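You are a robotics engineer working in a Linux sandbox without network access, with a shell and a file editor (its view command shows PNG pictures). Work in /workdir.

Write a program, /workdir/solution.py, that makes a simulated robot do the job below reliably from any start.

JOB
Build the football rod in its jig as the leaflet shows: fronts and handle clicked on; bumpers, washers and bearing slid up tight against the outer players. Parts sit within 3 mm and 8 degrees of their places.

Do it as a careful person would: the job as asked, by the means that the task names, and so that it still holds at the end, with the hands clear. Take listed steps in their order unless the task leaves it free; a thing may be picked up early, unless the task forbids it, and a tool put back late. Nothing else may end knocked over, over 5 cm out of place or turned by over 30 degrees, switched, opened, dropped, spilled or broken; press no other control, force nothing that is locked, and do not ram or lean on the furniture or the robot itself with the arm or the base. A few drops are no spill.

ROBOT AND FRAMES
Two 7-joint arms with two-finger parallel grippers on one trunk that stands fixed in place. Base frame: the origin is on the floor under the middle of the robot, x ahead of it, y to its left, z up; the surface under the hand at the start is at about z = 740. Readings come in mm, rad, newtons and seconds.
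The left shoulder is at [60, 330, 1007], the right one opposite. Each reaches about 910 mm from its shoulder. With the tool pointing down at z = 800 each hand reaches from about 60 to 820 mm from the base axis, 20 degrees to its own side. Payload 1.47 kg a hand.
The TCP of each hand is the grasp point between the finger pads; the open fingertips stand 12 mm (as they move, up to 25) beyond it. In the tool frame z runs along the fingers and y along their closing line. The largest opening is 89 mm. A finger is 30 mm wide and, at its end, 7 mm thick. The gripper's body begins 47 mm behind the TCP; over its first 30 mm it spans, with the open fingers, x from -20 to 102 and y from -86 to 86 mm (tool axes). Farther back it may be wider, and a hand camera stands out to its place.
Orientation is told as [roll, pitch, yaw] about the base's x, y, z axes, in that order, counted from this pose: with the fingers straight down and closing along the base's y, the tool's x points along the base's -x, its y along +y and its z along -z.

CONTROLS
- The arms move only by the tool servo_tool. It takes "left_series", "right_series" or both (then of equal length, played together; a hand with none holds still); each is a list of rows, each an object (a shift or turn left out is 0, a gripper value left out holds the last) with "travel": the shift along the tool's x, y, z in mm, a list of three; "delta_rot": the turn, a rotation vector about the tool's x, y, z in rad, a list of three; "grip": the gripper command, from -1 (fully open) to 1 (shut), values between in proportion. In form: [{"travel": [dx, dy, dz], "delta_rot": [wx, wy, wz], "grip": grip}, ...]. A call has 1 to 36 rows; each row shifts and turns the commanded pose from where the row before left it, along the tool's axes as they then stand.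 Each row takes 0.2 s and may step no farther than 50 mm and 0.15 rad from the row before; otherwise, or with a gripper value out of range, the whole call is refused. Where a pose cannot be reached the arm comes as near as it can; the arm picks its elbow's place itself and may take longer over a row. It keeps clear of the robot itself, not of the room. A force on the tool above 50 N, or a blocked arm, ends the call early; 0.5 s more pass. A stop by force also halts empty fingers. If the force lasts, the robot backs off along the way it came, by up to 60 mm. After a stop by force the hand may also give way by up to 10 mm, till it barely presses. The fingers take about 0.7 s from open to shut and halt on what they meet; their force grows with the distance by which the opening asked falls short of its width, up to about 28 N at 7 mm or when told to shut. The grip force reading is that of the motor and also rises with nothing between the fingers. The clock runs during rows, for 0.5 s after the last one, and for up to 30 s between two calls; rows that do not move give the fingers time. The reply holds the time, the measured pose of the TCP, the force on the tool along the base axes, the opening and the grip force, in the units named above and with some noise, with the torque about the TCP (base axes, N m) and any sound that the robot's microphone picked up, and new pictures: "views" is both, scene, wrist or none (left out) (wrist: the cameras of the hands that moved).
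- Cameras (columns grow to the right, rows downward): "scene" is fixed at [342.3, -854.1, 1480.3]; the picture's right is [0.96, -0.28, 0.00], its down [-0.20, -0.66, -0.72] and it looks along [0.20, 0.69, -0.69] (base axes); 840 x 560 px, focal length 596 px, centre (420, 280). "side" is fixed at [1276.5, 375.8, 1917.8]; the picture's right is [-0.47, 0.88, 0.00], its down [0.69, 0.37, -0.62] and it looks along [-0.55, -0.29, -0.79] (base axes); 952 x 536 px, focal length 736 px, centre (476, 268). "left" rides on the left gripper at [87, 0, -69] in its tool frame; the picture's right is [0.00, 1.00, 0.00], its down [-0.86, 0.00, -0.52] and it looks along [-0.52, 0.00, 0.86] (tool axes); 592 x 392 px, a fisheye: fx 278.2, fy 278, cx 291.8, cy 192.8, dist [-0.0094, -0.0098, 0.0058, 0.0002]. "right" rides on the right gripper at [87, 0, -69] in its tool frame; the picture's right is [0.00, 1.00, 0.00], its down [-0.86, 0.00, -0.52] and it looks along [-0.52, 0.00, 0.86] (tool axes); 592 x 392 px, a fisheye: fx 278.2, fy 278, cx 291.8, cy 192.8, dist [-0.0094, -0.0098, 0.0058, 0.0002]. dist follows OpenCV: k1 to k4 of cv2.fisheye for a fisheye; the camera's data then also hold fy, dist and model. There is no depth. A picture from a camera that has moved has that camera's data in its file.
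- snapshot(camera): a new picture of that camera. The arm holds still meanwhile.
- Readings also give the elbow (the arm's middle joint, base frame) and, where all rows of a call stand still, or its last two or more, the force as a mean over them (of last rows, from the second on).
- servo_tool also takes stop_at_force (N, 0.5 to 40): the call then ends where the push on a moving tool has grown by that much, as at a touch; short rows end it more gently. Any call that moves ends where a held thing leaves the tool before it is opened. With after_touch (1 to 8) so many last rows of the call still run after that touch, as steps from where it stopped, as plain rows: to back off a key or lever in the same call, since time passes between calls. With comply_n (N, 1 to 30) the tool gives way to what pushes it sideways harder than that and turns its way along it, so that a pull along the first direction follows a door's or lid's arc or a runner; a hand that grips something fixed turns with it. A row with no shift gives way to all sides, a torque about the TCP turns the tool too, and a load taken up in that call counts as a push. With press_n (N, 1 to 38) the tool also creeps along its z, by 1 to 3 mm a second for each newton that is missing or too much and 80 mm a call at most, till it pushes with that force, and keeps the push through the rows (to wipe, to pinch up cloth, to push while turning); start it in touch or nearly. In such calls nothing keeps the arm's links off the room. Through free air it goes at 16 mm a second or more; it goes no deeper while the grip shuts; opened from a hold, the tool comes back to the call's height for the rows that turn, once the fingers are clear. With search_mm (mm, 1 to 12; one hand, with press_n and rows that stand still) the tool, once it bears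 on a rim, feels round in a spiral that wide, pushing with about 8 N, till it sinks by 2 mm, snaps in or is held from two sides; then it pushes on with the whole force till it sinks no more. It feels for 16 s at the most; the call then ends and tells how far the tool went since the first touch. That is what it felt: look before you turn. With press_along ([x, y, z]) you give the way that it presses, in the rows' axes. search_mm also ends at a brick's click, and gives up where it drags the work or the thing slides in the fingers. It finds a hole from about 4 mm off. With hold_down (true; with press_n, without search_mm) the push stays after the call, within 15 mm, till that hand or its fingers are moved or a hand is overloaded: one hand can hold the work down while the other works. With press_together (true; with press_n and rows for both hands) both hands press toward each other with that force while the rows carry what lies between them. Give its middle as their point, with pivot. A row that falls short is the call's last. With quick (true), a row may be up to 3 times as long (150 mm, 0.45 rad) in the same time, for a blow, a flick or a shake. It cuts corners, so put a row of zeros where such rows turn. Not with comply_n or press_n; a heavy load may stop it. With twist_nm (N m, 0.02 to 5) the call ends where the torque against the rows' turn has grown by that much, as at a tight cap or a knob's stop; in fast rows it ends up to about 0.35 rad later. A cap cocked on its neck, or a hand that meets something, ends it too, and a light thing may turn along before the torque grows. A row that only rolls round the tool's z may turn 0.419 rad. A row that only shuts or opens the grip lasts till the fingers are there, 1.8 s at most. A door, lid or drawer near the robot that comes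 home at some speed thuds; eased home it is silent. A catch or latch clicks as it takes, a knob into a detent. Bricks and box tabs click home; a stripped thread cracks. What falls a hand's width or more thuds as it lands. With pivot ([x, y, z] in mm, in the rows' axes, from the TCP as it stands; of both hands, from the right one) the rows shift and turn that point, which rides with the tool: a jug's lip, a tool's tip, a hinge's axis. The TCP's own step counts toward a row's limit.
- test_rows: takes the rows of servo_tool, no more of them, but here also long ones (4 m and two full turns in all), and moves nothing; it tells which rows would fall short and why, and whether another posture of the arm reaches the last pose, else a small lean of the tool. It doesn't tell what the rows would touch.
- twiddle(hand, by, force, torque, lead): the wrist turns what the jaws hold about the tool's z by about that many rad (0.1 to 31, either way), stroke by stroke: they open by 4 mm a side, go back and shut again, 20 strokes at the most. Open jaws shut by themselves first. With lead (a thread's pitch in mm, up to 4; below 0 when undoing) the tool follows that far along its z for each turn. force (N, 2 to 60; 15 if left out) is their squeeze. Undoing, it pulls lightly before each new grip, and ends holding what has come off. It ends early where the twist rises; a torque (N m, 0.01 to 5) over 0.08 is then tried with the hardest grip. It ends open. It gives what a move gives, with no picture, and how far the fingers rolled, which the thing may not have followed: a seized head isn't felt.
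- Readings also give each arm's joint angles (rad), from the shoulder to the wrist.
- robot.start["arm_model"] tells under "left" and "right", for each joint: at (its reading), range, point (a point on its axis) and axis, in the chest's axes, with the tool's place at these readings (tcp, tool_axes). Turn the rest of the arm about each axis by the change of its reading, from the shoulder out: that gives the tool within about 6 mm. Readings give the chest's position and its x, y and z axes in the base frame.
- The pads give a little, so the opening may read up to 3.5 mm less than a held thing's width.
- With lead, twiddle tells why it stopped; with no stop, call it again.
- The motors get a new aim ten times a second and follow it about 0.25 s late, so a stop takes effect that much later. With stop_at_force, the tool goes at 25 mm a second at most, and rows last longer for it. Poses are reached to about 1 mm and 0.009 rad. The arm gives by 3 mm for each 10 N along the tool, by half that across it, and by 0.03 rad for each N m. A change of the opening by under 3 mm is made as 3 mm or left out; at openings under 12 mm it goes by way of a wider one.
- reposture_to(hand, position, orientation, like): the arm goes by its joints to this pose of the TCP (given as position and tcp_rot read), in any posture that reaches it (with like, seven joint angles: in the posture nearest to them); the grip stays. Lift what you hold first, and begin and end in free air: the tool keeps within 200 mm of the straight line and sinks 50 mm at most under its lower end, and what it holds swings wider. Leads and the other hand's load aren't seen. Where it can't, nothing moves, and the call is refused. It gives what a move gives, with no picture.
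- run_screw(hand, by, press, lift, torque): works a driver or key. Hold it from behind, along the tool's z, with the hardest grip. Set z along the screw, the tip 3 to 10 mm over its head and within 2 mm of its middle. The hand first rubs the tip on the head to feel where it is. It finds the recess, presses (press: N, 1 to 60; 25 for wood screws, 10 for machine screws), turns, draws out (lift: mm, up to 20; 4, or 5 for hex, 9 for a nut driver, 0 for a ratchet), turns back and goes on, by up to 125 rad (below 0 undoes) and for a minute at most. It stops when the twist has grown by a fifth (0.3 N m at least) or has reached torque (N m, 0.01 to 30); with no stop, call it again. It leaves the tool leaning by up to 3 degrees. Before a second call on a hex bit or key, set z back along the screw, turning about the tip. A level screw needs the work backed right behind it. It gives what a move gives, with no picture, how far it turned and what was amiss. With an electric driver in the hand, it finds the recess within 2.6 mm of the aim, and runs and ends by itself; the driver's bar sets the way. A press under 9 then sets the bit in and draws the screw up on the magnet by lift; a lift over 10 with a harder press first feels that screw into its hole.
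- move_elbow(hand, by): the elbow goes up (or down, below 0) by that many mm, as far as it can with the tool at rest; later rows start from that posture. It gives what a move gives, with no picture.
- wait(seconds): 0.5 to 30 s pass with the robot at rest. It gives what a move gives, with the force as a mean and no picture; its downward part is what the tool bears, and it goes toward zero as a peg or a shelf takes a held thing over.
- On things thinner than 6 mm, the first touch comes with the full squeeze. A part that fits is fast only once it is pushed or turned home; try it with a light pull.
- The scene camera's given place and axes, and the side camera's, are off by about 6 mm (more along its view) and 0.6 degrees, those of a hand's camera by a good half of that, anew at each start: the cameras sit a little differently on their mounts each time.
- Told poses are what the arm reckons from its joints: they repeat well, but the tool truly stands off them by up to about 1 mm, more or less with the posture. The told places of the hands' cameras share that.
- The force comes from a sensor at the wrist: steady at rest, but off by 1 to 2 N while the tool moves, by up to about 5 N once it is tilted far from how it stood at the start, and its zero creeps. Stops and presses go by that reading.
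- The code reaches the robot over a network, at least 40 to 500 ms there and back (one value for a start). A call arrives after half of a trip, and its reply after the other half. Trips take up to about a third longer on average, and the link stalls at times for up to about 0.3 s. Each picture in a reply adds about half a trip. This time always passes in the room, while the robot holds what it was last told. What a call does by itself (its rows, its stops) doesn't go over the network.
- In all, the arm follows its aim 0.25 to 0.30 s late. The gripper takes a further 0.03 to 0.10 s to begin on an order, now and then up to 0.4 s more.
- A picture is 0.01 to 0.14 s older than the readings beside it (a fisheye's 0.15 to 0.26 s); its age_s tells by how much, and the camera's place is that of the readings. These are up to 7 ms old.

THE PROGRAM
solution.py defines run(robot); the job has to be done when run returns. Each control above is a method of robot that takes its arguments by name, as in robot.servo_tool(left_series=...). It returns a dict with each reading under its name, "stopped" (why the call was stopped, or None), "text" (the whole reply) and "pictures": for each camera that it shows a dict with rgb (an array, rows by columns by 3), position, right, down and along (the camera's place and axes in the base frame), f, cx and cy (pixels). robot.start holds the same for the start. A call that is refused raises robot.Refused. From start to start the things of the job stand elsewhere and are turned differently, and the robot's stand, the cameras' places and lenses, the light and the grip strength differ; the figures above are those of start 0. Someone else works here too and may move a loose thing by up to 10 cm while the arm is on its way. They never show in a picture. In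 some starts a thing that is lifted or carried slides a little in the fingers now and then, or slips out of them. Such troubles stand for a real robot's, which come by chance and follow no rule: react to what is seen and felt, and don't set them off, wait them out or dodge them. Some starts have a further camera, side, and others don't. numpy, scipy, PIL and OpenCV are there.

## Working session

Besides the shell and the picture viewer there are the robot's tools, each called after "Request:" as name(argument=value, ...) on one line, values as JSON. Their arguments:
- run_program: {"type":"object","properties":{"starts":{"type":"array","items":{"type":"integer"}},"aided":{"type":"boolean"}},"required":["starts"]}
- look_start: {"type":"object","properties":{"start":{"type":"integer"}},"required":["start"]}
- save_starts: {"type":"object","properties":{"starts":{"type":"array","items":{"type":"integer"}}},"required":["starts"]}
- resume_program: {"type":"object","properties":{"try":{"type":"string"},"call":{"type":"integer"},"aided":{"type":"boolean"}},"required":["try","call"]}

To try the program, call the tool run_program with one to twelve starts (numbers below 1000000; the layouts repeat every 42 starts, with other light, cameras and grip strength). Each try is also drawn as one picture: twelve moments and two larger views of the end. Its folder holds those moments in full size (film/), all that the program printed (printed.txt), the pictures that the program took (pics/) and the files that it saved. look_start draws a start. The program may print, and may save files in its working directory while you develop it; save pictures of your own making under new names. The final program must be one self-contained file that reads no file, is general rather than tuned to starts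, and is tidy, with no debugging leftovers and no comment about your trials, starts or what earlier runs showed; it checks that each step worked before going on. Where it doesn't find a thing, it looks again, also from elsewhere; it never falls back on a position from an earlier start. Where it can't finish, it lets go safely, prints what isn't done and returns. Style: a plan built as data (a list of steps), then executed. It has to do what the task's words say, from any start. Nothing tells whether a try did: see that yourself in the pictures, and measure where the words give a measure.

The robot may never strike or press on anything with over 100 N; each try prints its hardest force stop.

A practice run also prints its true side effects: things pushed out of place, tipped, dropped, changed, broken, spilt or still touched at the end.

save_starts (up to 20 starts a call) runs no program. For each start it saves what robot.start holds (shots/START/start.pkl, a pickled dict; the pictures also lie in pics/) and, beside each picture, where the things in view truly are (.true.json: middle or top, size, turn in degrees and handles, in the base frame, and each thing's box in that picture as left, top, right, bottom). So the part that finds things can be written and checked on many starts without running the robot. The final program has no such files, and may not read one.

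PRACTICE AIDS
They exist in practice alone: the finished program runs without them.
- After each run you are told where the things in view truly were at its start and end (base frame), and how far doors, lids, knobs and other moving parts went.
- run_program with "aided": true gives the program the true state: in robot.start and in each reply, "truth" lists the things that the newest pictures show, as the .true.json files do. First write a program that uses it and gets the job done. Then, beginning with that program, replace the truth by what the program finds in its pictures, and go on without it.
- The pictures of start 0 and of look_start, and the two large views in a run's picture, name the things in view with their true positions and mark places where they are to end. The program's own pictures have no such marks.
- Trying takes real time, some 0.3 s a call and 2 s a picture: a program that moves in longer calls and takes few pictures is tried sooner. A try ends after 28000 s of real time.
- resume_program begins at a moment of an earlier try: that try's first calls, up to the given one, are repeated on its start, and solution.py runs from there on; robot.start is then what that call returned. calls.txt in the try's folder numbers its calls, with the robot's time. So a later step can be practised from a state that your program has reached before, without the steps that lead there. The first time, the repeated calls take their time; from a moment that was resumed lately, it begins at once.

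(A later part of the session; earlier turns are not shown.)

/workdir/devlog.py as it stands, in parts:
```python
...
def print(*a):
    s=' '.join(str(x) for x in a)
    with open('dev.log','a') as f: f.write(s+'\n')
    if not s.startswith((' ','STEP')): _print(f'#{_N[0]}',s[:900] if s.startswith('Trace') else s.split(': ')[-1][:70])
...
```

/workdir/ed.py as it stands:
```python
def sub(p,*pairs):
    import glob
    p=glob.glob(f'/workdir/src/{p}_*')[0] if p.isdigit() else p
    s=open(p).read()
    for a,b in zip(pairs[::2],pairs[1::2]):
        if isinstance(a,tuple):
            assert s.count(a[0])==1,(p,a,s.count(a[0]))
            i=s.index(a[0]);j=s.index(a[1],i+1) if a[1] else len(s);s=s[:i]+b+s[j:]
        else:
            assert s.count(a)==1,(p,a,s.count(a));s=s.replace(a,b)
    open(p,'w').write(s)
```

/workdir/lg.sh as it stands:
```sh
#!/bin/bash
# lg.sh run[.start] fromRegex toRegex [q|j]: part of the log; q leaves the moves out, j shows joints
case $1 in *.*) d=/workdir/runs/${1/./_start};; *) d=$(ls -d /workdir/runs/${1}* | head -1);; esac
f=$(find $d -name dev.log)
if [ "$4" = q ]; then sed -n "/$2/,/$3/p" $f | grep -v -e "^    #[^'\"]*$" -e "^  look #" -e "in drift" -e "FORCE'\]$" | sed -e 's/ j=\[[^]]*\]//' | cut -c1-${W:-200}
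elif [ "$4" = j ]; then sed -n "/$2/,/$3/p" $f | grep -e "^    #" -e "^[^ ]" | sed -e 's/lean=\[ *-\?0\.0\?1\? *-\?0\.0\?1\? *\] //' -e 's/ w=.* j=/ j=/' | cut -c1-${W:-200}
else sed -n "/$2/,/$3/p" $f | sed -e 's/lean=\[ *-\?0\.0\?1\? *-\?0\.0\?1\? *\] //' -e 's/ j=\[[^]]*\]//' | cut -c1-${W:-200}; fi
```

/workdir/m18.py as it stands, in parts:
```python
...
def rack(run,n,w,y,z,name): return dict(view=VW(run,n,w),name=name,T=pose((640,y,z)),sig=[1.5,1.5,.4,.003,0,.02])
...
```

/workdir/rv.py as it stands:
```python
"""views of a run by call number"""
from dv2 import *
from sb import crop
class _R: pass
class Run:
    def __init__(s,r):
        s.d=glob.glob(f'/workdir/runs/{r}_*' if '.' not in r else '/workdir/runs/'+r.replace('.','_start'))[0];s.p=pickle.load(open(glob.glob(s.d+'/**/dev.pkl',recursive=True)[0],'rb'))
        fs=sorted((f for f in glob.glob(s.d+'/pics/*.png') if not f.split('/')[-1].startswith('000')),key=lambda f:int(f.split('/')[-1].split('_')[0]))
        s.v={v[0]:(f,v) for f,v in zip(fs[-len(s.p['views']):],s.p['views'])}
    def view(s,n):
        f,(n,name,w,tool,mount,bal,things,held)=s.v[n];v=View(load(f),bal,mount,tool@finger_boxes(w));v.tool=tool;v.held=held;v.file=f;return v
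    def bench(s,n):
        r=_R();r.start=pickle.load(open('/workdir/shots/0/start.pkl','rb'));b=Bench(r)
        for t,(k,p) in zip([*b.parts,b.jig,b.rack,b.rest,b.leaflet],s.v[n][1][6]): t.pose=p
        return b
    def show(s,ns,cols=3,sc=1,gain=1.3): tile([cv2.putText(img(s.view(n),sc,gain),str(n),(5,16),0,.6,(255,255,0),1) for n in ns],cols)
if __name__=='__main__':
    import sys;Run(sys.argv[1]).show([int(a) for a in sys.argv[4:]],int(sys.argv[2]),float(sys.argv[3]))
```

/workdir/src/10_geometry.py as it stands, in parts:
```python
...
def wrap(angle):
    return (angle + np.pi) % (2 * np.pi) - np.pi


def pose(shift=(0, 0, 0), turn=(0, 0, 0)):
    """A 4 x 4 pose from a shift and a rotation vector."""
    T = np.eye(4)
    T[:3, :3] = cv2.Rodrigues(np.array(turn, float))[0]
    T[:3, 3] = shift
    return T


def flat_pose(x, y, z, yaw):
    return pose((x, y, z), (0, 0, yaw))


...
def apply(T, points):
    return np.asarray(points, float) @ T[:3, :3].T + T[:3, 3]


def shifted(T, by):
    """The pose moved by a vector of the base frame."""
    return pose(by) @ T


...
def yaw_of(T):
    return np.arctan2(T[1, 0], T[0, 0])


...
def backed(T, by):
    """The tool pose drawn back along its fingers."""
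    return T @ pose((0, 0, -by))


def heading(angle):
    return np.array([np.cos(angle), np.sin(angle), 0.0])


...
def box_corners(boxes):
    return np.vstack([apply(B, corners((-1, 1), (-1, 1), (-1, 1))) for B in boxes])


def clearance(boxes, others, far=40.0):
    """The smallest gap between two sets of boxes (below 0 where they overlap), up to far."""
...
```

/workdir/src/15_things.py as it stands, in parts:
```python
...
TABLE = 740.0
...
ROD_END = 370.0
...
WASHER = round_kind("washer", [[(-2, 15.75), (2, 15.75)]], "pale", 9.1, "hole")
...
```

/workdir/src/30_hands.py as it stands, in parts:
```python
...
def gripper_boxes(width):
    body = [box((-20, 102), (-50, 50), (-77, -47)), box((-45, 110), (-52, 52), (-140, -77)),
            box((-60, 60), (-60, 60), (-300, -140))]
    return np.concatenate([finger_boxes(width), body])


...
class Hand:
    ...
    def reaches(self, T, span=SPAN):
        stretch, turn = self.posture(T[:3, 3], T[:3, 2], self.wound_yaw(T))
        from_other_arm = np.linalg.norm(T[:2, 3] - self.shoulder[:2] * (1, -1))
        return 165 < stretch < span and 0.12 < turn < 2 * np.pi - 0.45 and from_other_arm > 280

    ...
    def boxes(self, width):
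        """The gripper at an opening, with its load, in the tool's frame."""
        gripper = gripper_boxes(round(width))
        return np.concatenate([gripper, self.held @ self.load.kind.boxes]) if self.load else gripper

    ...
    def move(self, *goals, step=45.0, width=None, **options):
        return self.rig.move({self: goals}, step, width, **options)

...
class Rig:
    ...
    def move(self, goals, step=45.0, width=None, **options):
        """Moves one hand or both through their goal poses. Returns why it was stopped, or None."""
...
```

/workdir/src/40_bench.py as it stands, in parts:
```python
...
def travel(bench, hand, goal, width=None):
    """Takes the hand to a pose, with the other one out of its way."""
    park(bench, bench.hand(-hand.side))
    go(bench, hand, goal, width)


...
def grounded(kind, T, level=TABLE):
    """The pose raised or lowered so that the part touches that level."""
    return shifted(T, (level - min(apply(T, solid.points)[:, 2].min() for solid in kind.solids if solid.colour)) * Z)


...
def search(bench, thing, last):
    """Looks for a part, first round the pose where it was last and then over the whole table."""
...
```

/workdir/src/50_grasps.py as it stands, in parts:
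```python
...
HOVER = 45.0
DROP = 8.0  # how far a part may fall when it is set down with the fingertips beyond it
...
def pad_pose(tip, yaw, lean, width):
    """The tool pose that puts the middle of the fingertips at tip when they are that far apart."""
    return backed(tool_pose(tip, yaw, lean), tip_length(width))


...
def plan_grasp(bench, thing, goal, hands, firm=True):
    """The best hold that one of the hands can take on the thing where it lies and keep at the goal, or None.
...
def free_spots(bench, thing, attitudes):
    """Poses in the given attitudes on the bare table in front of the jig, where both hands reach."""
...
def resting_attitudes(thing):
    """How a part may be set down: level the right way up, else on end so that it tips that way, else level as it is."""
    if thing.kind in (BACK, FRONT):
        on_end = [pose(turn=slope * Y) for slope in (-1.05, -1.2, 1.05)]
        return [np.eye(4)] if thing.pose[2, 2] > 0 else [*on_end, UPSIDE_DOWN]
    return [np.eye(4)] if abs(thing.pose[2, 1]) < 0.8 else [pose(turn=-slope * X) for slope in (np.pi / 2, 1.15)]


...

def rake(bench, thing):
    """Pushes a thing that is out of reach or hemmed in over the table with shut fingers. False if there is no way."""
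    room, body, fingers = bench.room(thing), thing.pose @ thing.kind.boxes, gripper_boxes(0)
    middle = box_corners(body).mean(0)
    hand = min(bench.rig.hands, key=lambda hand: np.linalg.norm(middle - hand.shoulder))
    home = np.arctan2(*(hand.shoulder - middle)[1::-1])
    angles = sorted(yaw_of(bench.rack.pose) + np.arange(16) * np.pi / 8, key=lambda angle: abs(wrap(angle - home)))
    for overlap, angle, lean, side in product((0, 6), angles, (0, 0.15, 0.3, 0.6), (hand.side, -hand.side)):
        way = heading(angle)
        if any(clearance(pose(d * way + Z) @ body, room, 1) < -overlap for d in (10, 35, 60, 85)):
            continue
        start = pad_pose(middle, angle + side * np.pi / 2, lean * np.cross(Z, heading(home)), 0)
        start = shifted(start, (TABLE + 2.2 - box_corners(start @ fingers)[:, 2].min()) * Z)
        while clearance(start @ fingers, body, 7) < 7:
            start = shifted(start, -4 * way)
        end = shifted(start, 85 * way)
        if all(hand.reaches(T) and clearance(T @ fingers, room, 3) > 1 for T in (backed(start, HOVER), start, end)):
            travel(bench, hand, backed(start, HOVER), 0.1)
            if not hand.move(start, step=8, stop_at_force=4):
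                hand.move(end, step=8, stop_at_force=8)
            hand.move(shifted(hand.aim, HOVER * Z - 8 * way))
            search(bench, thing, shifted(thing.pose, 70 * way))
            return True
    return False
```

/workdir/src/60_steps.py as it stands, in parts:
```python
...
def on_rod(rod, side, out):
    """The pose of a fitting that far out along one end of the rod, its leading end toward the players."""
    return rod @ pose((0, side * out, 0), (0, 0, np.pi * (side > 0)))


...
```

Request:
run_program(starts=[126,127,128,130,132,134,135,136,138,140,141,142])

```text
start 126: the program ran to its end; ended at 979 s after 540 calls; force stops 0; side effects: none; picture: runs/035_start126/film.png
truly, at the start (base frame, mm): player back middle [746.0, -385.0, 747.0], turned 106.0 degrees; player back middle [517.0, -341.0, 747.0], turned -123.0 degrees; player back middle [548.0, -515.0, 747.0], turned 50.0 degrees; football rod middle [740.0, -69.0, 772.0], turned -179.0 degrees; rod washer middle [640.0, 98.0, 764.0], turned -180.0 degrees; rod bumper middle [640.0, 48.0, 763.0], turned -180.0 degrees; rod bumper middle [640.0, -17.0, 763.0], turned -180.0 degrees; rod washer middle [640.0, -67.0, 764.0], turned -180.0 degrees; rod bearing middle [640.0, -122.0, 767.0], turned -180.0 degrees; player front middle [501.0, 346.0, 747.0], turned 167.0 degrees; player front middle [635.0, 266.0, 747.0], turned -30.0 degrees; player front middle [636.0, 369.0, 747.0], turned 80.0 degrees; rod handle middle [640.0, -237.0, 764.0], turned -180.0 degrees; fittings rack middle [639.0, -92.0, 749.0], turned -90.0 degrees
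truly, at the end (base frame, mm): player back middle [532.0, -199.0, 789.0], turned -90.0 degrees; player back middle [532.0, -15.0, 789.0], turned -90.0 degrees; player back middle [532.0, 170.0, 789.0], turned -90.0 degrees; football rod middle [546.0, -124.0, 796.0], turned 180.0 degrees; rod washer middle [545.0, 215.0, 795.0], turned 180.0 degrees; rod bumper middle [546.0, 200.0, 795.0], turned 180.0 degrees; rod bumper middle [546.0, -229.0, 795.0], turned 178.0 degrees; rod washer middle [546.0, -244.0, 795.0], turned 172.0 degrees; rod bearing middle [545.0, -262.0, 795.0], turned 174.0 degrees; player front middle [532.0, -199.0, 803.0], turned -91.0 degrees; player front middle [532.0, -15.0, 803.0], turned -89.0 degrees; player front middle [532.0, 170.0, 803.0], turned -90.0 degrees; rod handle middle [546.0, -489.0, 795.0], turned 179.0 degrees
#50 the back is not where it was
#163 the front slipped out of the fingers
#176 the front slipped out of the fingers
#540 The football rod is built.

start 127: the program ran to its end; ended at 1241 s after 645 calls; force stops 0; side effects: none; picture: runs/035_start127/film.png
truly, at the start (base frame, mm): player back middle [659.0, -424.0, 747.0], turned 19.0 degrees; player back middle [516.0, -483.0, 747.0], turned 46.0 degrees; player back middle [472.0, -366.0, 747.0], turned -111.0 degrees; football rod middle [739.0, -96.0, 772.0], turned 179.0 degrees; rod washer middle [645.0, 147.0, 764.0], turned -179.0 degrees; rod bumper middle [646.0, 97.0, 763.0], turned -179.0 degrees; rod bumper middle [647.0, 32.0, 763.0], turned -179.0 degrees; rod washer middle [648.0, -18.0, 764.0], turned -179.0 degrees; rod bearing middle [649.0, -73.0, 767.0], turned -179.0 degrees; player front middle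 [628.0, 291.0, 747.0], turned 156.0 degrees; player front middle [414.0, 258.0, 747.0], turned -20.0 degrees; player front middle [592.0, 469.0, 747.0], turned -20.0 degrees; rod handle middle [651.0, -188.0, 764.0], turned -179.0 degrees; fittings rack middle [648.0, -43.0, 749.0], turned -89.0 degrees
truly, at the end (base frame, mm): player back middle [532.0, -200.0, 789.0], turned -90.0 degrees; player back middle [532.0, -15.0, 789.0], turned -90.0 degrees; player back middle [532.0, 170.0, 789.0], turned -90.0 degrees; football rod middle [546.0, -125.0, 796.0], turned 180.0 degrees; rod washer middle [546.0, 214.0, 795.0], turned 180.0 degrees; rod bumper middle [546.0, 199.0, 795.0], turned -180.0 degrees; rod bumper middle [547.0, -230.0, 795.0], turned 180.0 degrees; rod washer middle [546.0, -245.0, 795.0], turned 175.0 degrees; rod bearing middle [547.0, -263.0, 795.0], turned 168.0 degrees; player front middle [532.0, 170.0, 803.0], turned -90.0 degrees; player front middle [532.0, -200.0, 803.0], turned -89.0 degrees; player front middle [532.0, -15.0, 803.0], turned -90.0 degrees; rod handle middle [547.0, -490.0, 795.0], turned 180.0 degrees
truly, parts that move: air scrubber filter door turns from 0 (shut) to 110 (open) degrees: 0 at the start, 0 to 0 on the way, 0 at the end
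#336 a bumper is nowhere to be seen
#645 The football rod is built.

start 128: the program ran to its end; ended at 864 s after 437 calls; force stops 0; side effects: none; picture: runs/035_start128/film.png
truly, at the start (base frame, mm): player back middle [630.0, -250.0, 747.0], turned -142.0 degrees; player back middle [315.0, -155.0, 747.0], turned -111.0 degrees; player back middle [479.0, -384.0, 747.0], turned 122.0 degrees; football rod middle [730.0, 62.0, 772.0], turned -179.0 degrees; rod washer middle [657.0, 299.0, 764.0], turned 178.0 degrees; rod bumper middle [655.0, 249.0, 763.0], turned 178.0 degrees; rod bumper middle [653.0, 184.0, 763.0], turned 178.0 degrees; rod washer middle [651.0, 134.0, 764.0], turned 178.0 degrees; rod bearing middle [650.0, 79.0, 767.0], turned 178.0 degrees; player front middle [367.0, 239.0, 747.0], turned -75.0 degrees; player front middle [660.0, 474.0, 747.0], turned -2.0 degrees; player front middle [457.0, 451.0, 747.0], turned 122.0 degrees; rod handle middle [645.0, -36.0, 764.0], turned 178.0 degrees; fittings rack middle [649.0, 109.0, 749.0], turned -92.0 degrees; rod rest middle [730.0, 62.0, 756.0], turned -89.0 degrees
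truly, at the end (base frame, mm): player back middle [532.0, -100.0, 789.0], turned -90.0 degrees; player back middle [532.0, 270.0, 789.0], turned -90.0 degrees; player back middle [532.0, 85.0, 789.0], turned -90.0 degrees; football rod middle [546.0, -24.0, 796.0], turned 180.0 degrees; rod washer middle [546.0, 315.0, 795.0], turned 180.0 degrees; rod bumper middle [546.0, 300.0, 795.0], turned 180.0 degrees; rod bumper middle [546.0, -130.0, 795.0], turned -180.0 degrees; rod washer middle [545.0, -144.0, 795.0], turned 180.0 degrees; rod bearing middle [545.0, -163.0, 795.0], turned 1.0 degrees; player front middle [532.0, -100.0, 803.0], turned -89.0 degrees; player front middle [532.0, 270.0, 803.0], turned -90.0 degrees; player front middle [532.0, 85.0, 803.0], turned -89.0 degrees; rod handle middle [545.0, -389.0, 795.0], turned 179.0 degrees
#437 The football rod is built.

start 130: the program ran to its end; ended at 892 s after 492 calls; force stops 0; side effects: none; picture: runs/035_start130/film.png
truly, at the start (base frame, mm): player back middle [380.0, -258.0, 747.0], turned -99.0 degrees; player back middle [367.0, -478.0, 747.0], turned 101.0 degrees; player back middle [576.0, -336.0, 747.0], turned 75.0 degrees; football rod middle [788.0, -100.0, 772.0], turned 178.0 degrees; rod washer middle [694.0, 73.0, 764.0], turned -175.0 degrees; rod bumper middle [697.0, 23.0, 763.0], turned -175.0 degrees; rod bumper middle [703.0, -42.0, 763.0], turned -175.0 degrees; rod washer middle [707.0, -91.0, 764.0], turned -175.0 degrees; rod bearing middle [711.0, -146.0, 767.0], turned -175.0 degrees; player front middle [509.0, 195.0, 747.0], turned -64.0 degrees; player front middle [697.0, 214.0, 747.0], turned 152.0 degrees; player front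 middle [633.0, 339.0, 747.0], turned -108.0 degrees; rod handle middle [720.0, -261.0, 764.0], turned -175.0 degrees; fittings rack middle [708.0, -116.0, 749.0], turned -85.0 degrees; rod rest middle [788.0, -100.0, 756.0], turned -92.0 degrees
truly, at the end (base frame, mm): player back middle [582.0, -65.0, 789.0], turned -90.0 degrees; player back middle [582.0, 120.0, 789.0], turned -90.0 degrees; player back middle [582.0, -250.0, 789.0], turned -90.0 degrees; football rod middle [596.0, -175.0, 796.0], turned 180.0 degrees; rod washer middle [596.0, 165.0, 795.0], turned 180.0 degrees; rod bumper middle [596.0, 149.0, 795.0], turned 180.0 degrees; rod bumper middle [596.0, -280.0, 795.0], turned 180.0 degrees; rod washer middle [596.0, -294.0, 795.0], turned -179.0 degrees; rod bearing middle [595.0, -313.0, 796.0], turned -179.0 degrees; player front middle [582.0, -250.0, 803.0], turned -90.0 degrees; player front middle [582.0, 120.0, 803.0], turned -90.0 degrees; player front middle [582.0, -65.0, 803.0], turned -90.0 degrees; rod handle middle [596.0, -540.0, 795.0], turned 180.0 degrees
#492 The football rod is built.

start 132: the program ran to its end; ended at 878 s after 504 calls; force stops 0; side effects: none; picture: runs/035_start132/film.png
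truly, at the start (base frame, mm): player back middle [557.0, -214.0, 747.0], turned -78.0 degrees; player back middle [467.0, -299.0, 747.0], turned -99.0 degrees; player back middle [541.0, -422.0, 747.0], turned 98.0 degrees; football rod middle [788.0, 36.0, 772.0], turned 179.0 degrees; rod washer middle [681.0, 156.0, 764.0], turned -180.0 degrees; rod bumper middle [682.0, 106.0, 763.0], turned -179.0 degrees; rod bumper middle [682.0, 41.0, 763.0], turned -180.0 degrees; rod washer middle [683.0, -9.0, 764.0], turned -179.0 degrees; rod bearing middle [683.0, -64.0, 767.0], turned -179.0 degrees; player front middle [705.0, 262.0, 747.0], turned -12.0 degrees; player front middle [491.0, 411.0, 747.0], turned 105.0 degrees; player front middle [712.0, 438.0, 747.0], turned 14.0 degrees; rod handle middle [684.0, -179.0, 764.0], turned -179.0 degrees; fittings rack middle [682.0, -34.0, 749.0], turned -89.0 degrees
truly, at the end (base frame, mm): player back middle [582.0, -150.0, 789.0], turned -90.0 degrees; player back middle [582.0, 220.0, 789.0], turned -90.0 degrees; player back middle [582.0, 36.0, 789.0], turned -90.0 degrees; football rod middle [596.0, -75.0, 796.0], turned 180.0 degrees; rod washer middle [596.0, 264.0, 795.0], turned -168.0 degrees; rod bumper middle [596.0, 249.0, 795.0], turned -178.0 degrees; rod bumper middle [596.0, -180.0, 795.0], turned 2.0 degrees; rod washer middle [596.0, -194.0, 795.0], turned -179.0 degrees; rod bearing middle [595.0, -213.0, 796.0], turned -179.0 degrees; player front middle [582.0, -150.0, 803.0], turned -89.0 degrees; player front middle [582.0, 220.0, 803.0], turned -89.0 degrees; player front middle [582.0, 35.0, 803.0], turned -90.0 degrees; rod handle middle [595.0, -440.0, 795.0], turned 180.0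 degrees
#504 The football rod is built.

start 134: the program ran to its end; ended at 1217 s after 593 calls; force stops 0; side effects: none; picture: runs/035_start134/film.png
truly, at the start (base frame, mm): player back middle [382.0, -229.0, 747.0], turned -171.0 degrees; player back middle [586.0, -288.0, 747.0], turned -99.0 degrees; player back middle [530.0, -425.0, 747.0], turned 29.0 degrees; football rod middle [739.0, 52.0, 772.0], turned 180.0 degrees; rod washer middle [640.0, 223.0, 764.0], turned -175.0 degrees; rod bumper middle [645.0, 173.0, 763.0], turned -175.0 degrees; rod bumper middle [651.0, 108.0, 763.0], turned -175.0 degrees; rod washer middle [655.0, 58.0, 764.0], turned -175.0 degrees; rod bearing middle [661.0, 4.0, 767.0], turned -175.0 degrees; player front middle [360.0, 203.0, 747.0], turned 141.0 degrees; player front middle [609.0, 391.0, 747.0], turned 31.0 degrees; player front middle [469.0, 520.0, 747.0], turned 28.0 degrees; rod handle middle [671.0, -111.0, 764.0], turned -175.0 degrees; fittings rack middle [656.0, 33.0, 749.0], turned -85.0 degrees; rod rest middle [739.0, 52.0, 756.0], turned -90.0 degrees
truly, at the end (base frame, mm): player back middle [532.0, 270.0, 789.0], turned -90.0 degrees; player back middle [532.0, 85.0, 789.0], turned -90.0 degrees; player back middle [532.0, -99.0, 789.0], turned -90.0 degrees; football rod middle [546.0, -24.0, 796.0], turned 180.0 degrees; rod washer middle [545.0, 315.0, 795.0], turned 180.0 degrees; rod bumper middle [545.0, 300.0, 795.0], turned 180.0 degrees; rod bumper middle [546.0, -129.0, 795.0], turned 179.0 degrees; rod washer middle [546.0, -144.0, 795.0], turned 1.0 degrees; rod bearing middle [546.0, -162.0, 795.0], turned 176.0 degrees; player front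 middle [532.0, -100.0, 803.0], turned -89.0 degrees; player front middle [532.0, 271.0, 803.0], turned -90.0 degrees; player front middle [532.0, 85.0, 803.0], turned -90.0 degrees; rod handle middle [546.0, -389.0, 795.0], turned 180.0 degrees
#76 the back slipped out of the fingers
#181 the front slipped out of the fingers
#282 the bumper slipped out of the fingers
#377 the washer slipped out of the fingers
#403 the washer slipped out of the fingers
#431 the washer slipped out of the fingers
#593 The football rod is built.

start 135: the program ran to its end; ended at 851 s after 492 calls; force stops 0; side effects: none; picture: runs/035_start135/film.png
truly, at the start (base frame, mm): player back middle [602.0, -198.0, 747.0], turned -93.0 degrees; player back middle [682.0, -310.0, 747.0], turned -119.0 degrees; player back middle [470.0, -325.0, 747.0], turned 71.0 degrees; football rod middle [793.0, 14.0, 772.0], turned -180.0 degrees; rod washer middle [710.0, 218.0, 764.0], turned -177.0 degrees; rod bumper middle [713.0, 168.0, 763.0], turned -177.0 degrees; rod bumper middle [716.0, 103.0, 763.0], turned -177.0 degrees; rod washer middle [719.0, 53.0, 764.0], turned -177.0 degrees; rod bearing middle [723.0, -2.0, 767.0], turned -177.0 degrees; player front middle [442.0, 377.0, 747.0], turned 144.0 degrees; player front middle [688.0, 367.0, 747.0], turned -179.0 degrees; player front middle [427.0, 516.0, 747.0], turned 79.0 degrees; rod handle middle [729.0, -117.0, 764.0], turned -177.0 degrees
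truly, at the end (base frame, mm): player back middle [582.0, 271.0, 789.0], turned -90.0 degrees; player back middle [582.0, -99.0, 789.0], turned -90.0 degrees; player back middle [582.0, 86.0, 789.0], turned -90.0 degrees; football rod middle [596.0, -24.0, 796.0], turned 180.0 degrees; rod washer middle [596.0, 315.0, 795.0], turned -180.0 degrees; rod bumper middle [596.0, 300.0, 795.0], turned 180.0 degrees; rod bumper middle [596.0, -129.0, 795.0], turned -180.0 degrees; rod washer middle [595.0, -144.0, 795.0], turned 180.0 degrees; rod bearing middle [596.0, -162.0, 795.0], turned 180.0 degrees; player front middle [582.0, -100.0, 803.0], turned -89.0 degrees; player front middle [582.0, 271.0, 803.0], turned -90.0 degrees; player front middle [582.0, 85.0, 803.0], turned -89.0 degrees; rod handle middle [595.0, -389.0, 795.0], turned 179.0 degrees
#167 the front slipped out of the fingers
#288 the bumper slipped out of the fingers
#492 The football rod is built.

start 136: the program ran to its end; ended at 1105 s after 592 calls; force stops 0; side effects: none; picture: runs/035_start136/film.png
truly, at the start (base frame, mm): player back middle [643.0, -372.0, 747.0], turned 150.0 degrees; player back middle [559.0, -366.0, 747.0], turned 2.0 degrees; player back middle [346.0, -409.0, 747.0], turned 70.0 degrees; football rod middle [728.0, -36.0, 772.0], turned 177.0 degrees; rod washer middle [644.0, 155.0, 764.0], turned -179.0 degrees; rod bumper middle [645.0, 105.0, 763.0], turned -179.0 degrees; rod bumper middle [646.0, 40.0, 763.0], turned -179.0 degrees; rod washer middle [647.0, -10.0, 764.0], turned -179.0 degrees; rod bearing middle [648.0, -65.0, 767.0], turned -179.0 degrees; player front middle [538.0, 257.0, 747.0], turned 91.0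 degrees; player front middle [561.0, 388.0, 747.0], turned -2.0 degrees; player front middle [434.0, 471.0, 747.0], turned -97.0 degrees; rod handle middle [650.0, -180.0, 764.0], turned -179.0 degrees; fittings rack middle [647.0, -35.0, 749.0], turned -89.0 degrees
truly, at the end (base frame, mm): player back middle [532.0, -15.0, 789.0], turned -90.0 degrees; player back middle [532.0, 170.0, 789.0], turned -90.0 degrees; player back middle [532.0, -200.0, 789.0], turned -90.0 degrees; football rod middle [546.0, -125.0, 796.0], turned 0.0 degrees; rod washer middle [546.0, 214.0, 795.0], turned 0.0 degrees; rod bumper middle [545.0, 199.0, 795.0], turned 0.0 degrees; rod bumper middle [547.0, -230.0, 795.0], turned 0.0 degrees; rod washer middle [546.0, -245.0, 795.0], turned -180.0 degrees; rod bearing middle [547.0, -263.0, 795.0], turned 180.0 degrees; player front middle [532.0, 170.0, 803.0], turned -90.0 degrees; player front middle [532.0, -16.0, 803.0], turned -89.0 degrees; player front middle [532.0, -201.0, 803.0], turned -89.0 degrees; rod handle middle [547.0, -490.0, 795.0], turned 8.0 degrees
#57 the back slipped out of the fingers
#85 the back is not where it was
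#97 the back slipped out of the fingers
#291 the bumper is not on the rod
#316 the bumper slipped out of the fingers
#371 the bumper slipped out of the fingers
#592 The football rod is built.

start 138: the program ran to its end; ended at 1160 s after 529 calls; force stops 0; side effects: none; picture: runs/035_start138/film.png
truly, at the start (base frame, mm): player back middle [625.0, -381.0, 747.0], turned -58.0 degrees; player back middle [623.0, -215.0, 747.0], turned 101.0 degrees; player back middle [466.0, -107.0, 747.0], turned -110.0 degrees; football rod middle [778.0, 46.0, 772.0], turned -179.0 degrees; rod washer middle [682.0, 302.0, 764.0], turned -177.0 degrees; rod bumper middle [685.0, 252.0, 763.0], turned -177.0 degrees; rod bumper middle [688.0, 187.0, 763.0], turned -177.0 degrees; rod washer middle [690.0, 137.0, 764.0], turned -177.0 degrees; rod bearing middle [693.0, 82.0, 767.0], turned -177.0 degrees; player front middle [479.0, 437.0, 747.0], turned -171.0 degrees; player front middle [820.0, 518.0, 747.0], turned 172.0 degrees; player front middle [619.0, 560.0, 747.0], turned -124.0 degrees; rod handle middle [698.0, -33.0, 764.0], turned -177.0 degrees; fittings rack middle [690.0, 112.0, 749.0], turned -87.0 degrees
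truly, at the end (base frame, mm): player back middle [582.0, 136.0, 789.0], turned -90.0 degrees; player back middle [582.0, -49.0, 789.0], turned -90.0 degrees; player back middle [582.0, 320.0, 789.0], turned -90.0 degrees; football rod middle [596.0, 26.0, 796.0], turned 180.0 degrees; rod washer middle [596.0, -94.0, 795.0], turned 168.0 degrees; rod bumper middle [596.0, 350.0, 795.0], turned 180.0 degrees; rod bumper middle [596.0, -79.0, 795.0], turned 180.0 degrees; rod washer middle [596.0, 365.0, 795.0], turned 180.0 degrees; rod bearing middle [596.0, -112.0, 796.0], turned 171.0 degrees; player front middle [582.0, -49.0, 803.0], turned -90.0 degrees; player front middle [582.0, 320.0, 803.0], turned -90.0 degrees; player front middle [582.0, 136.0, 803.0], turned -90.0 degrees; rod handle middle [596.0, -339.0, 795.0], turned 180.0 degrees
#70 the back is not where it was
#529 The football rod is built.

start 140: the program ran to its end; ended at 846 s after 448 calls; force stops 0; side effects: none; picture: runs/035_start140/film.png
truly, at the start (base frame, mm): player back middle [410.0, -169.0, 747.0], turned -111.0 degrees; player back middle [519.0, -278.0, 747.0], turned -70.0 degrees; player back middle [434.0, -422.0, 747.0], turned 38.0 degrees; football rod middle [723.0, 31.0, 772.0], turned -180.0 degrees; rod washer middle [657.0, 193.0, 764.0], turned 177.0 degrees; rod bumper middle [654.0, 143.0, 763.0], turned 177.0 degrees; rod bumper middle [651.0, 79.0, 763.0], turned 177.0 degrees; rod washer middle [648.0, 29.0, 764.0], turned 177.0 degrees; rod bearing middle [645.0, -26.0, 767.0], turned 177.0 degrees; player front middle [334.0, 409.0, 747.0], turned -50.0 degrees; player front middle [396.0, 242.0, 747.0], turned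 160.0 degrees; player front middle [585.0, 486.0, 747.0], turned -135.0 degrees; rod handle middle [639.0, -141.0, 764.0], turned 177.0 degrees; fittings rack middle [646.0, 4.0, 749.0], turned -93.0 degrees; rod rest middle [723.0, 31.0, 756.0], turned -90.0 degrees
truly, at the end (base frame, mm): player back middle [532.0, 270.0, 789.0], turned -90.0 degrees; player back middle [532.0, -100.0, 789.0], turned -90.0 degrees; player back middle [532.0, 86.0, 789.0], turned -90.0 degrees; football rod middle [546.0, -25.0, 796.0], turned 0.0 degrees; rod washer middle [547.0, 314.0, 795.0], turned 180.0 degrees; rod bumper middle [547.0, 299.0, 795.0], turned -180.0 degrees; rod bumper middle [545.0, -130.0, 795.0], turned 0.0 degrees; rod washer middle [545.0, -144.0, 795.0], turned 0.0 degrees; rod bearing middle [545.0, -163.0, 795.0], turned 178.0 degrees; player front middle [532.0, -100.0, 803.0], turned -90.0 degrees; player front middle [532.0, 86.0, 803.0], turned -90.0 degrees; player front middle [532.0, 270.0, 803.0], turned -90.0 degrees; rod handle middle [544.0, -390.0, 795.0], turned 179.0 degrees
#65 the back is not where it was
#448 The football rod is built.

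start 141: the program ran to its end; ended at 1188 s after 568 calls; force stops 0; side effects: none; picture: runs/035_start141/film.png
truly, at the start (base frame, mm): player back middle [516.0, -200.0, 747.0], turned -99.0 degrees; player back middle [433.0, -342.0, 747.0], turned -14.0 degrees; player back middle [583.0, -360.0, 747.0], turned 104.0 degrees; football rod middle [787.0, 43.0, 772.0], turned 178.0 degrees; rod washer middle [712.0, 239.0, 764.0], turned 178.0 degrees; rod bumper middle [710.0, 190.0, 763.0], turned 178.0 degrees; rod bumper middle [708.0, 125.0, 763.0], turned 178.0 degrees; rod washer middle [706.0, 75.0, 764.0], turned 178.0 degrees; rod bearing middle [705.0, 20.0, 767.0], turned 178.0 degrees; player front middle [720.0, 546.0, 747.0], turned 47.0 degrees; player front middle [378.0, 360.0, 747.0], turned -53.0 degrees; player front middle [668.0, 385.0, 747.0], turned 25.0 degrees; rod handle middle [701.0, -95.0, 764.0], turned 178.0 degrees; fittings rack middle [704.0, 50.0, 749.0], turned -92.0 degrees
truly, at the end (base frame, mm): player back middle [582.0, 270.0, 789.0], turned -90.0 degrees; player back middle [582.0, 85.0, 789.0], turned -90.0 degrees; player back middle [582.0, -100.0, 789.0], turned -90.0 degrees; football rod middle [596.0, -24.0, 796.0], turned 0.0 degrees; rod washer middle [596.0, 316.0, 795.0], turned 180.0 degrees; rod bumper middle [596.0, 302.0, 795.0], turned 180.0 degrees; rod bumper middle [596.0, -129.0, 795.0], turned 180.0 degrees; rod washer middle [597.0, -373.0, 742.0], turned -105.0 degrees; rod bearing middle [706.0, 20.0, 767.0], turned 178.0 degrees; player front middle [582.0, 270.0, 803.0], turned -90.0 degrees; player front middle [582.0, -100.0, 803.0], turned -90.0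 degrees; player front middle [582.0, 85.0, 803.0], turned -89.0 degrees; rod handle middle [701.0, -95.0, 764.0], turned 178.0 degrees
#97 the back slipped out of the fingers
#385 the washer slipped out of the fingers
#405 no washer can be taken hold of
#425 no washer can be taken hold of
#445 no washer can be taken hold of
#465 no washer can be taken hold of
#485 no washer can be taken hold of
#505 no washer can be taken hold of
#525 no washer can be taken hold of
#545 no washer can be taken hold of
#565 no washer can be taken hold of
#568 slide the right washer on; slide the bearing on; click the handle on;

start 142: the program ran to its end; ended at 957 s after 480 calls; force stops 0; side effects: none; picture: runs/035_start142/film.png
truly, at the start (base frame, mm): player back middle [429.0, -297.0, 747.0], turned -139.0 degrees; player back middle [672.0, -297.0, 747.0], turned 69.0 degrees; player back middle [540.0, -374.0, 747.0], turned -155.0 degrees; football rod middle [785.0, 2.0, 772.0], turned 177.0 degrees; rod washer middle [714.0, 191.0, 764.0], turned 176.0 degrees; rod bumper middle [711.0, 141.0, 763.0], turned 176.0 degrees; rod bumper middle [706.0, 77.0, 763.0], turned 176.0 degrees; rod washer middle [703.0, 27.0, 764.0], turned 176.0 degrees; rod bearing middle [699.0, -28.0, 767.0], turned 176.0 degrees; player front middle [710.0, 334.0, 747.0], turned 176.0 degrees; player front middle [531.0, 376.0, 747.0], turned 66.0 degrees; player front middle [610.0, 461.0, 747.0], turned 86.0 degrees; rod handle middle [690.0, -143.0, 764.0], turned 176.0 degrees; fittings rack middle [700.0, 2.0, 749.0], turned -94.0 degrees
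truly, at the end (base frame, mm): player back middle [582.0, 220.0, 789.0], turned -90.0 degrees; player back middle [582.0, -150.0, 789.0], turned -90.0 degrees; player back middle [582.0, 36.0, 789.0], turned -90.0 degrees; football rod middle [596.0, -75.0, 796.0], turned 180.0 degrees; rod washer middle [595.0, 264.0, 795.0], turned 179.0 degrees; rod bumper middle [595.0, 249.0, 795.0], turned 178.0 degrees; rod bumper middle [597.0, -180.0, 795.0], turned 1.0 degrees; rod washer middle [597.0, -194.0, 795.0], turned 179.0 degrees; rod bearing middle [597.0, -213.0, 796.0], turned 179.0 degrees; player front middle [582.0, 35.0, 803.0], turned -89.0 degrees; player front middle [582.0, -150.0, 803.0], turned -90.0 degrees; player front middle [582.0, 220.0, 803.0], turned -90.0 degrees; rod handle middle [597.0, -440.0, 795.0], turned 180.0 degrees
#480 The football rod is built.
```

```bash
cd /workdir; W=150 ./lg.sh 035.141 "STEP 16" "#406" q | grep -v "^  fit" | head -14; cat > m74.py <<'EOF'
from rv import *
import dv2,time
R=Run('035.141');n=max(k for k in R.v if k<=405);b=R.bench(n);t=next(t for t in b.fittings if t.kind is WASHER and t.pose[2,3]<750)
print(n,t.pose[:3,3].round(1),b.rod.pose[:3,3].round(1),'rack',b.rack.pose[:3,3].round(),'rest',b.rest.pose[:3,3].round())
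bench,thing=b,t
room, body, fingers = bench.room(thing), thing.pose @ thing.kind.boxes, gripper_boxes(0)
middle = box_corners(body).mean(0)
hand = min(bench.rig.hands, key=lambda hand: np.linalg.norm(middle - hand.shoulder))
home = np.arctan2(*(hand.shoulder - middle)[1::-1])
for angle in np.arange(8)*np.pi/4:
  for lean in (0,.3,.6):
    way=heading(angle);row=[]
    for side in (1,-1):
        start = pad_pose(middle, angle + side * np.pi / 2, lean * np.cross(Z, heading(home)), 0)
        start = shifted(start, (TABLE + 2.2 - box_corners(start @ fingers)[:, 2].min()) * Z)
        while clearance(start @ fingers, body, 7) < 7: start = shifted(start, -4 * way)
        end = shifted(start, 85 * way)
        row.append([(int(hand.reaches(T)),round(clearance(T@fingers,room,3))) for T in (backed(start,HOVER),start,end)])
    if lean==.3: print(round(angle,2),lean,row)
EOF
python m74.py
```

```text
STEP 16 slide the right washer on after call 361 t=663 cpu=81
  plan_grasp: right washer [706.  74.] cost 1.79 tool [-0. -0. 25.] [ 0.5 -0.   0. ] yaw -1.6 open 46.0
  look_at_load: in tool [-12.6   0.2  22.1] washer at [ 596.  -418.2  798. ] x[1.   0.01 0.  ] y[-0.01  1.   -0.  ] 
    #376 698s r n=1  p=[596.2 -401.0 824.0] yaw=-1.57 lean=[ 0.5 -0. ] w=0.0 g=21.0 F=[0.3 -1.3 1.4] ['stopped in row 1 (right hand): the held thing l
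  candidates: [[606.0, -372.0, 752.0], [603.0, -369.0, 742.0], [605.0, -376.0, 760.0]] (1s)
  examine: washer at [ 597.  -372.9  742.1] x[ 1. -0.  0.] y[ 0. -0. -1.]  (3s)
slide the right washer on: the washer slipped out of the fingers
  relay: False (12s)
  rake: False
  candidates: [[597.0, -372.0, 742.0], [687.0, -194.0, 756.0], [606.0, -369.0, 750.0]] (1s)
  examine: washer at [ 596.9 -372.9  742.1] x[ 1. -0.  0.] y[ 0. -0. -1.]  (3s)
slide the right washer on: no washer can be taken hold ofTraceback (most recent call last):
  File "/workdir/m74.py", line 3, in <module>
    R=Run('035.141');n=max(k for k in R.v if k<=405);b=R.bench(n);t=next(t for t in b.fittings if t.kind is WASHER and t.pose[2,3]<750)
                                                                    ~~~~^^^^^^^^^^^^^^^^^^^^^^^^^^^^^^^^^^^^^^^^^^^^^^^^^^^^^^^^^^^^^^^
  File "/workdir/m74.py", line 3, in <genexpr>
    R=Run('035.141');n=max(k for k in R.v if k<=405);b=R.bench(n);t=next(t for t in b.fittings if t.kind is WASHER and t.pose[2,3]<750)
                                                                                                                       ~~~~~~^^^^^
TypeError: 'NoneType' object is not subscriptable
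```

```bash
cd /workdir; sed -i 's/n=max(k for k in R.v if k<=405)/n=min(k for k in R.v if k>405)/; s/t.kind is WASHER and t.pose\[2,3\]/t.kind is WASHER and t.pose is not None and t.pose[2,3]/' m74.py; python m74.py; W=150 ./lg.sh 035.141 "look #37[0-3]" "#378" | cut -c1-150 | head -12; grep -n "def room" -A8 src/40_bench.py
```

```text
411 [ 596.9 -372.9  742.1] [595.6 -25.1 796.4] rack [705.  49. 740.] rest [787.  44. 740.]
0.0 0.3 [[(1, 3), (1, 2), (1, -14)], [(1, 3), (1, 2), (1, -14)]]
0.79 0.3 [[(1, 3), (1, -1), (1, -10)], [(1, 3), (1, -1), (1, -10)]]
1.57 0.3 [[(1, -2), (1, -10), (1, -10)], [(0, -2), (0, -10), (0, -10)]]
2.36 0.3 [[(1, -9), (1, -14), (1, 2)], [(1, -9), (1, -14), (1, 2)]]
3.14 0.3 [[(1, 0), (1, -10), (1, 2)], [(1, 0), (1, -10), (1, 2)]]
3.93 0.3 [[(1, -9), (1, -15), (1, 2)], [(1, -9), (1, -15), (1, 2)]]
4.71 0.3 [[(0, -9), (0, -10), (0, 2)], [(1, -9), (1, -10), (1, 2)]]
5.5 0.3 [[(1, 3), (1, -1), (1, -9)], [(1, 3), (1, -1), (1, -9)]]
38:    def room(self, *without):
39-        """The boxes that a hand must keep clear of."""
40-        return np.concatenate([[TABLE_BOX], self.boxes(*without)])
41-
42-    def fit(self, thing, views, starts, sigma, radii=(8, 5, 3, 2), frame=None):
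43-        return best_fit(views, thing.kind.solids, starts, sigma, radii, self.boxes(thing), frame)
44-
45-    def drift(self, view):
46-        """How the jig in this picture stands off its known pose: the error of the arm in this posture."""
```

```bash
cd /workdir; cat > tmp/e.py <<'EOF'
import sys; sys.path.insert(0,'/workdir')
from ed import sub
sub('50',('def rake(',None),'''def rake_strokes(bench, hand, thing):
    """Straight strokes of the shut fingers over the table that would push the thing into the open.

    The wrist leans toward its shoulder or, to reach under the rod, back from the way."""
    room, body, fingers = bench.room(thing), thing.pose @ thing.kind.boxes, gripper_boxes(0)
    middle = box_corners(body).mean(0)
    home = np.arctan2(*(hand.shoulder - middle)[1::-1])
    angles = sorted(yaw_of(bench.jig.pose) + np.arange(16) * np.pi / 8, key=lambda angle: abs(wrap(angle - home)))
    angles = [angle + turn for turn in (wrap(yaw_of(bench.rack.pose)), 0) for angle in angles]
    for (length, overlap), angle in product(((85, 0), (85, 6), (60, 0), (45, 0), (33, 0)), angles):
        way = heading(angle)
        if any(clearance(pose(d * way + Z) @ body, room, 1) < -overlap for d in np.linspace(10, length, 4)):
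            continue
        leans = [lean * heading(home) for lean in (0, 0.15, 0.3, 0.6)] + [-0.8 * way]
        for lean, side in product(leans, (hand.side, -hand.side)):
            start = pad_pose(middle, angle + side * np.pi / 2, np.cross(Z, lean), 0)
            start = shifted(start, (TABLE + 2.2 - box_corners(start @ fingers)[:, 2].min()) * Z)
            while clearance(start @ fingers, body, 7) < 7:
                start = shifted(start, -4 * way)
            poses = [backed(start, HOVER), *(shifted(start, d * way) for d in np.linspace(0, length, 4))]
            if all(hand.reaches(T) and clearance(T @ fingers, room, 3) > 1 for T in poses):
                yield start, way, length


def rake(bench, thing):
    """Pushes a thing that is out of reach or hemmed in over the table. False if there is no way."""
    hand = min(bench.rig.hands, key=lambda hand: np.linalg.norm(thing.pose[:3, 3] - hand.shoulder))
    for start, way, length in rake_strokes(bench, hand, thing):
        travel(bench, hand, backed(start, HOVER), 0.1)
        if not hand.move(start, step=8, stop_at_force=4):
            hand.move(shifted(start, -5 * Z), step=1, stop_at_force=2)
            hand.move(shifted(hand.tool, Z), shifted(hand.tool, Z + length * way), step=8, stop_at_force=8)
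        hand.move(backed(shifted(hand.aim, -8 * way), HOVER))
        search(bench, thing, shifted(thing.pose, (length - 15) * way))
        return True
    return False
''')
sub('50','''    angles = sorted(yaw_of(bench.jig.pose) + np.arange(16) * np.pi / 8, key=lambda angle: abs(wrap(angle - home)))
    angles = [angle + turn for turn in (wrap(yaw_of(bench.rack.pose)), 0) for angle in angles]
''','''    angles = sorted(yaw_of(bench.rack.pose) + np.arange(16) * np.pi / 8, key=lambda angle: abs(wrap(angle - home)))
''')
EOF
python tmp/e.py; cat > m75.py <<'EOF'
"""can a ring that fell near the rod's ends be got at?"""
from rv import *
import dv2,time,sys,multiprocessing as mp
def job(a):
    run,n,kind,att,side,dx,out=a
    R=Run(run);b=R.bench(n);t=next(t for t in b.fittings if t.kind.name==kind and (t.pose is None or t.pose[2,3]<790 or kind=='bumper'));k=t.kind
    p=apply(b.rod.pose,(dx,side*out,0));t.pose=grounded(k,flat_pose(p[0],p[1],TABLE,att[1])@pose(turn=att[0]*X));hand=b.hand(side)
    if clearance(t.pose@k.boxes,b.boxes(t),1)<0: return 'x'
    goal=on_rod(b.rod.pose,side,ROD_END+k.half_length+22);s=''
    for i in range(4):
        if plan_grasp(b,t,goal,[hand]): return s+'g'
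        if any(plan_grasp(b,t,shifted(sp,DROP*Z),b.rig.hands,firm=False) for sp in free_spots(b,t,resting_attitudes(t))[:4]): return s+'r'
        h=min(b.rig.hands,key=lambda h:np.linalg.norm(t.pose[:3,3]-h.shoulder));st=next(rake_strokes(b,h,t),None)
        if st is None: return s+'!'
        s+=f'{st[2]}';t.pose=shifted(t.pose,(st[2]-10)*st[1])
    return s+'?'
if __name__=='__main__':
  cv2.setNumThreads(1);DX=(-36,-24,-12,0,12,24,36)
  with mp.Pool(2) as p:
    for kind,att in (('washer',(-np.pi/2,0)),):
      for side,outs in ((-1,(140,170,250,348,380)),(1,(355,380))):
        for out in outs: print(kind,side,out,p.map(job,[('035.141',411,kind,att,side,dx,out) for dx in DX]),flush=True)
EOF
time python m75.py
```

```text
washer -1 140 ['60!', '45!', '33!', '!', '!', '!', '!']
washer -1 170 ['g', 'g', '858585g', '!', '!', 'g', 'g']
washer -1 250 ['g', 'g', '85858585?', '45!', '!', 'g', 'g']
washer -1 348 ['g', '85g', '85g', '85g', '!', 'g', 'g']
washer -1 380 ['g', 'g', 'g', 'g', 'g', 'g', 'g']
washer 1 355 ['45!', '45!', '33!', '!', '!', '!', '!']
washer 1 380 ['g', 'g', 'g', 'g', 'g', 'g', 'g']
real	1m53.687s
user	3m31.186s
sys	0m0.222s
```

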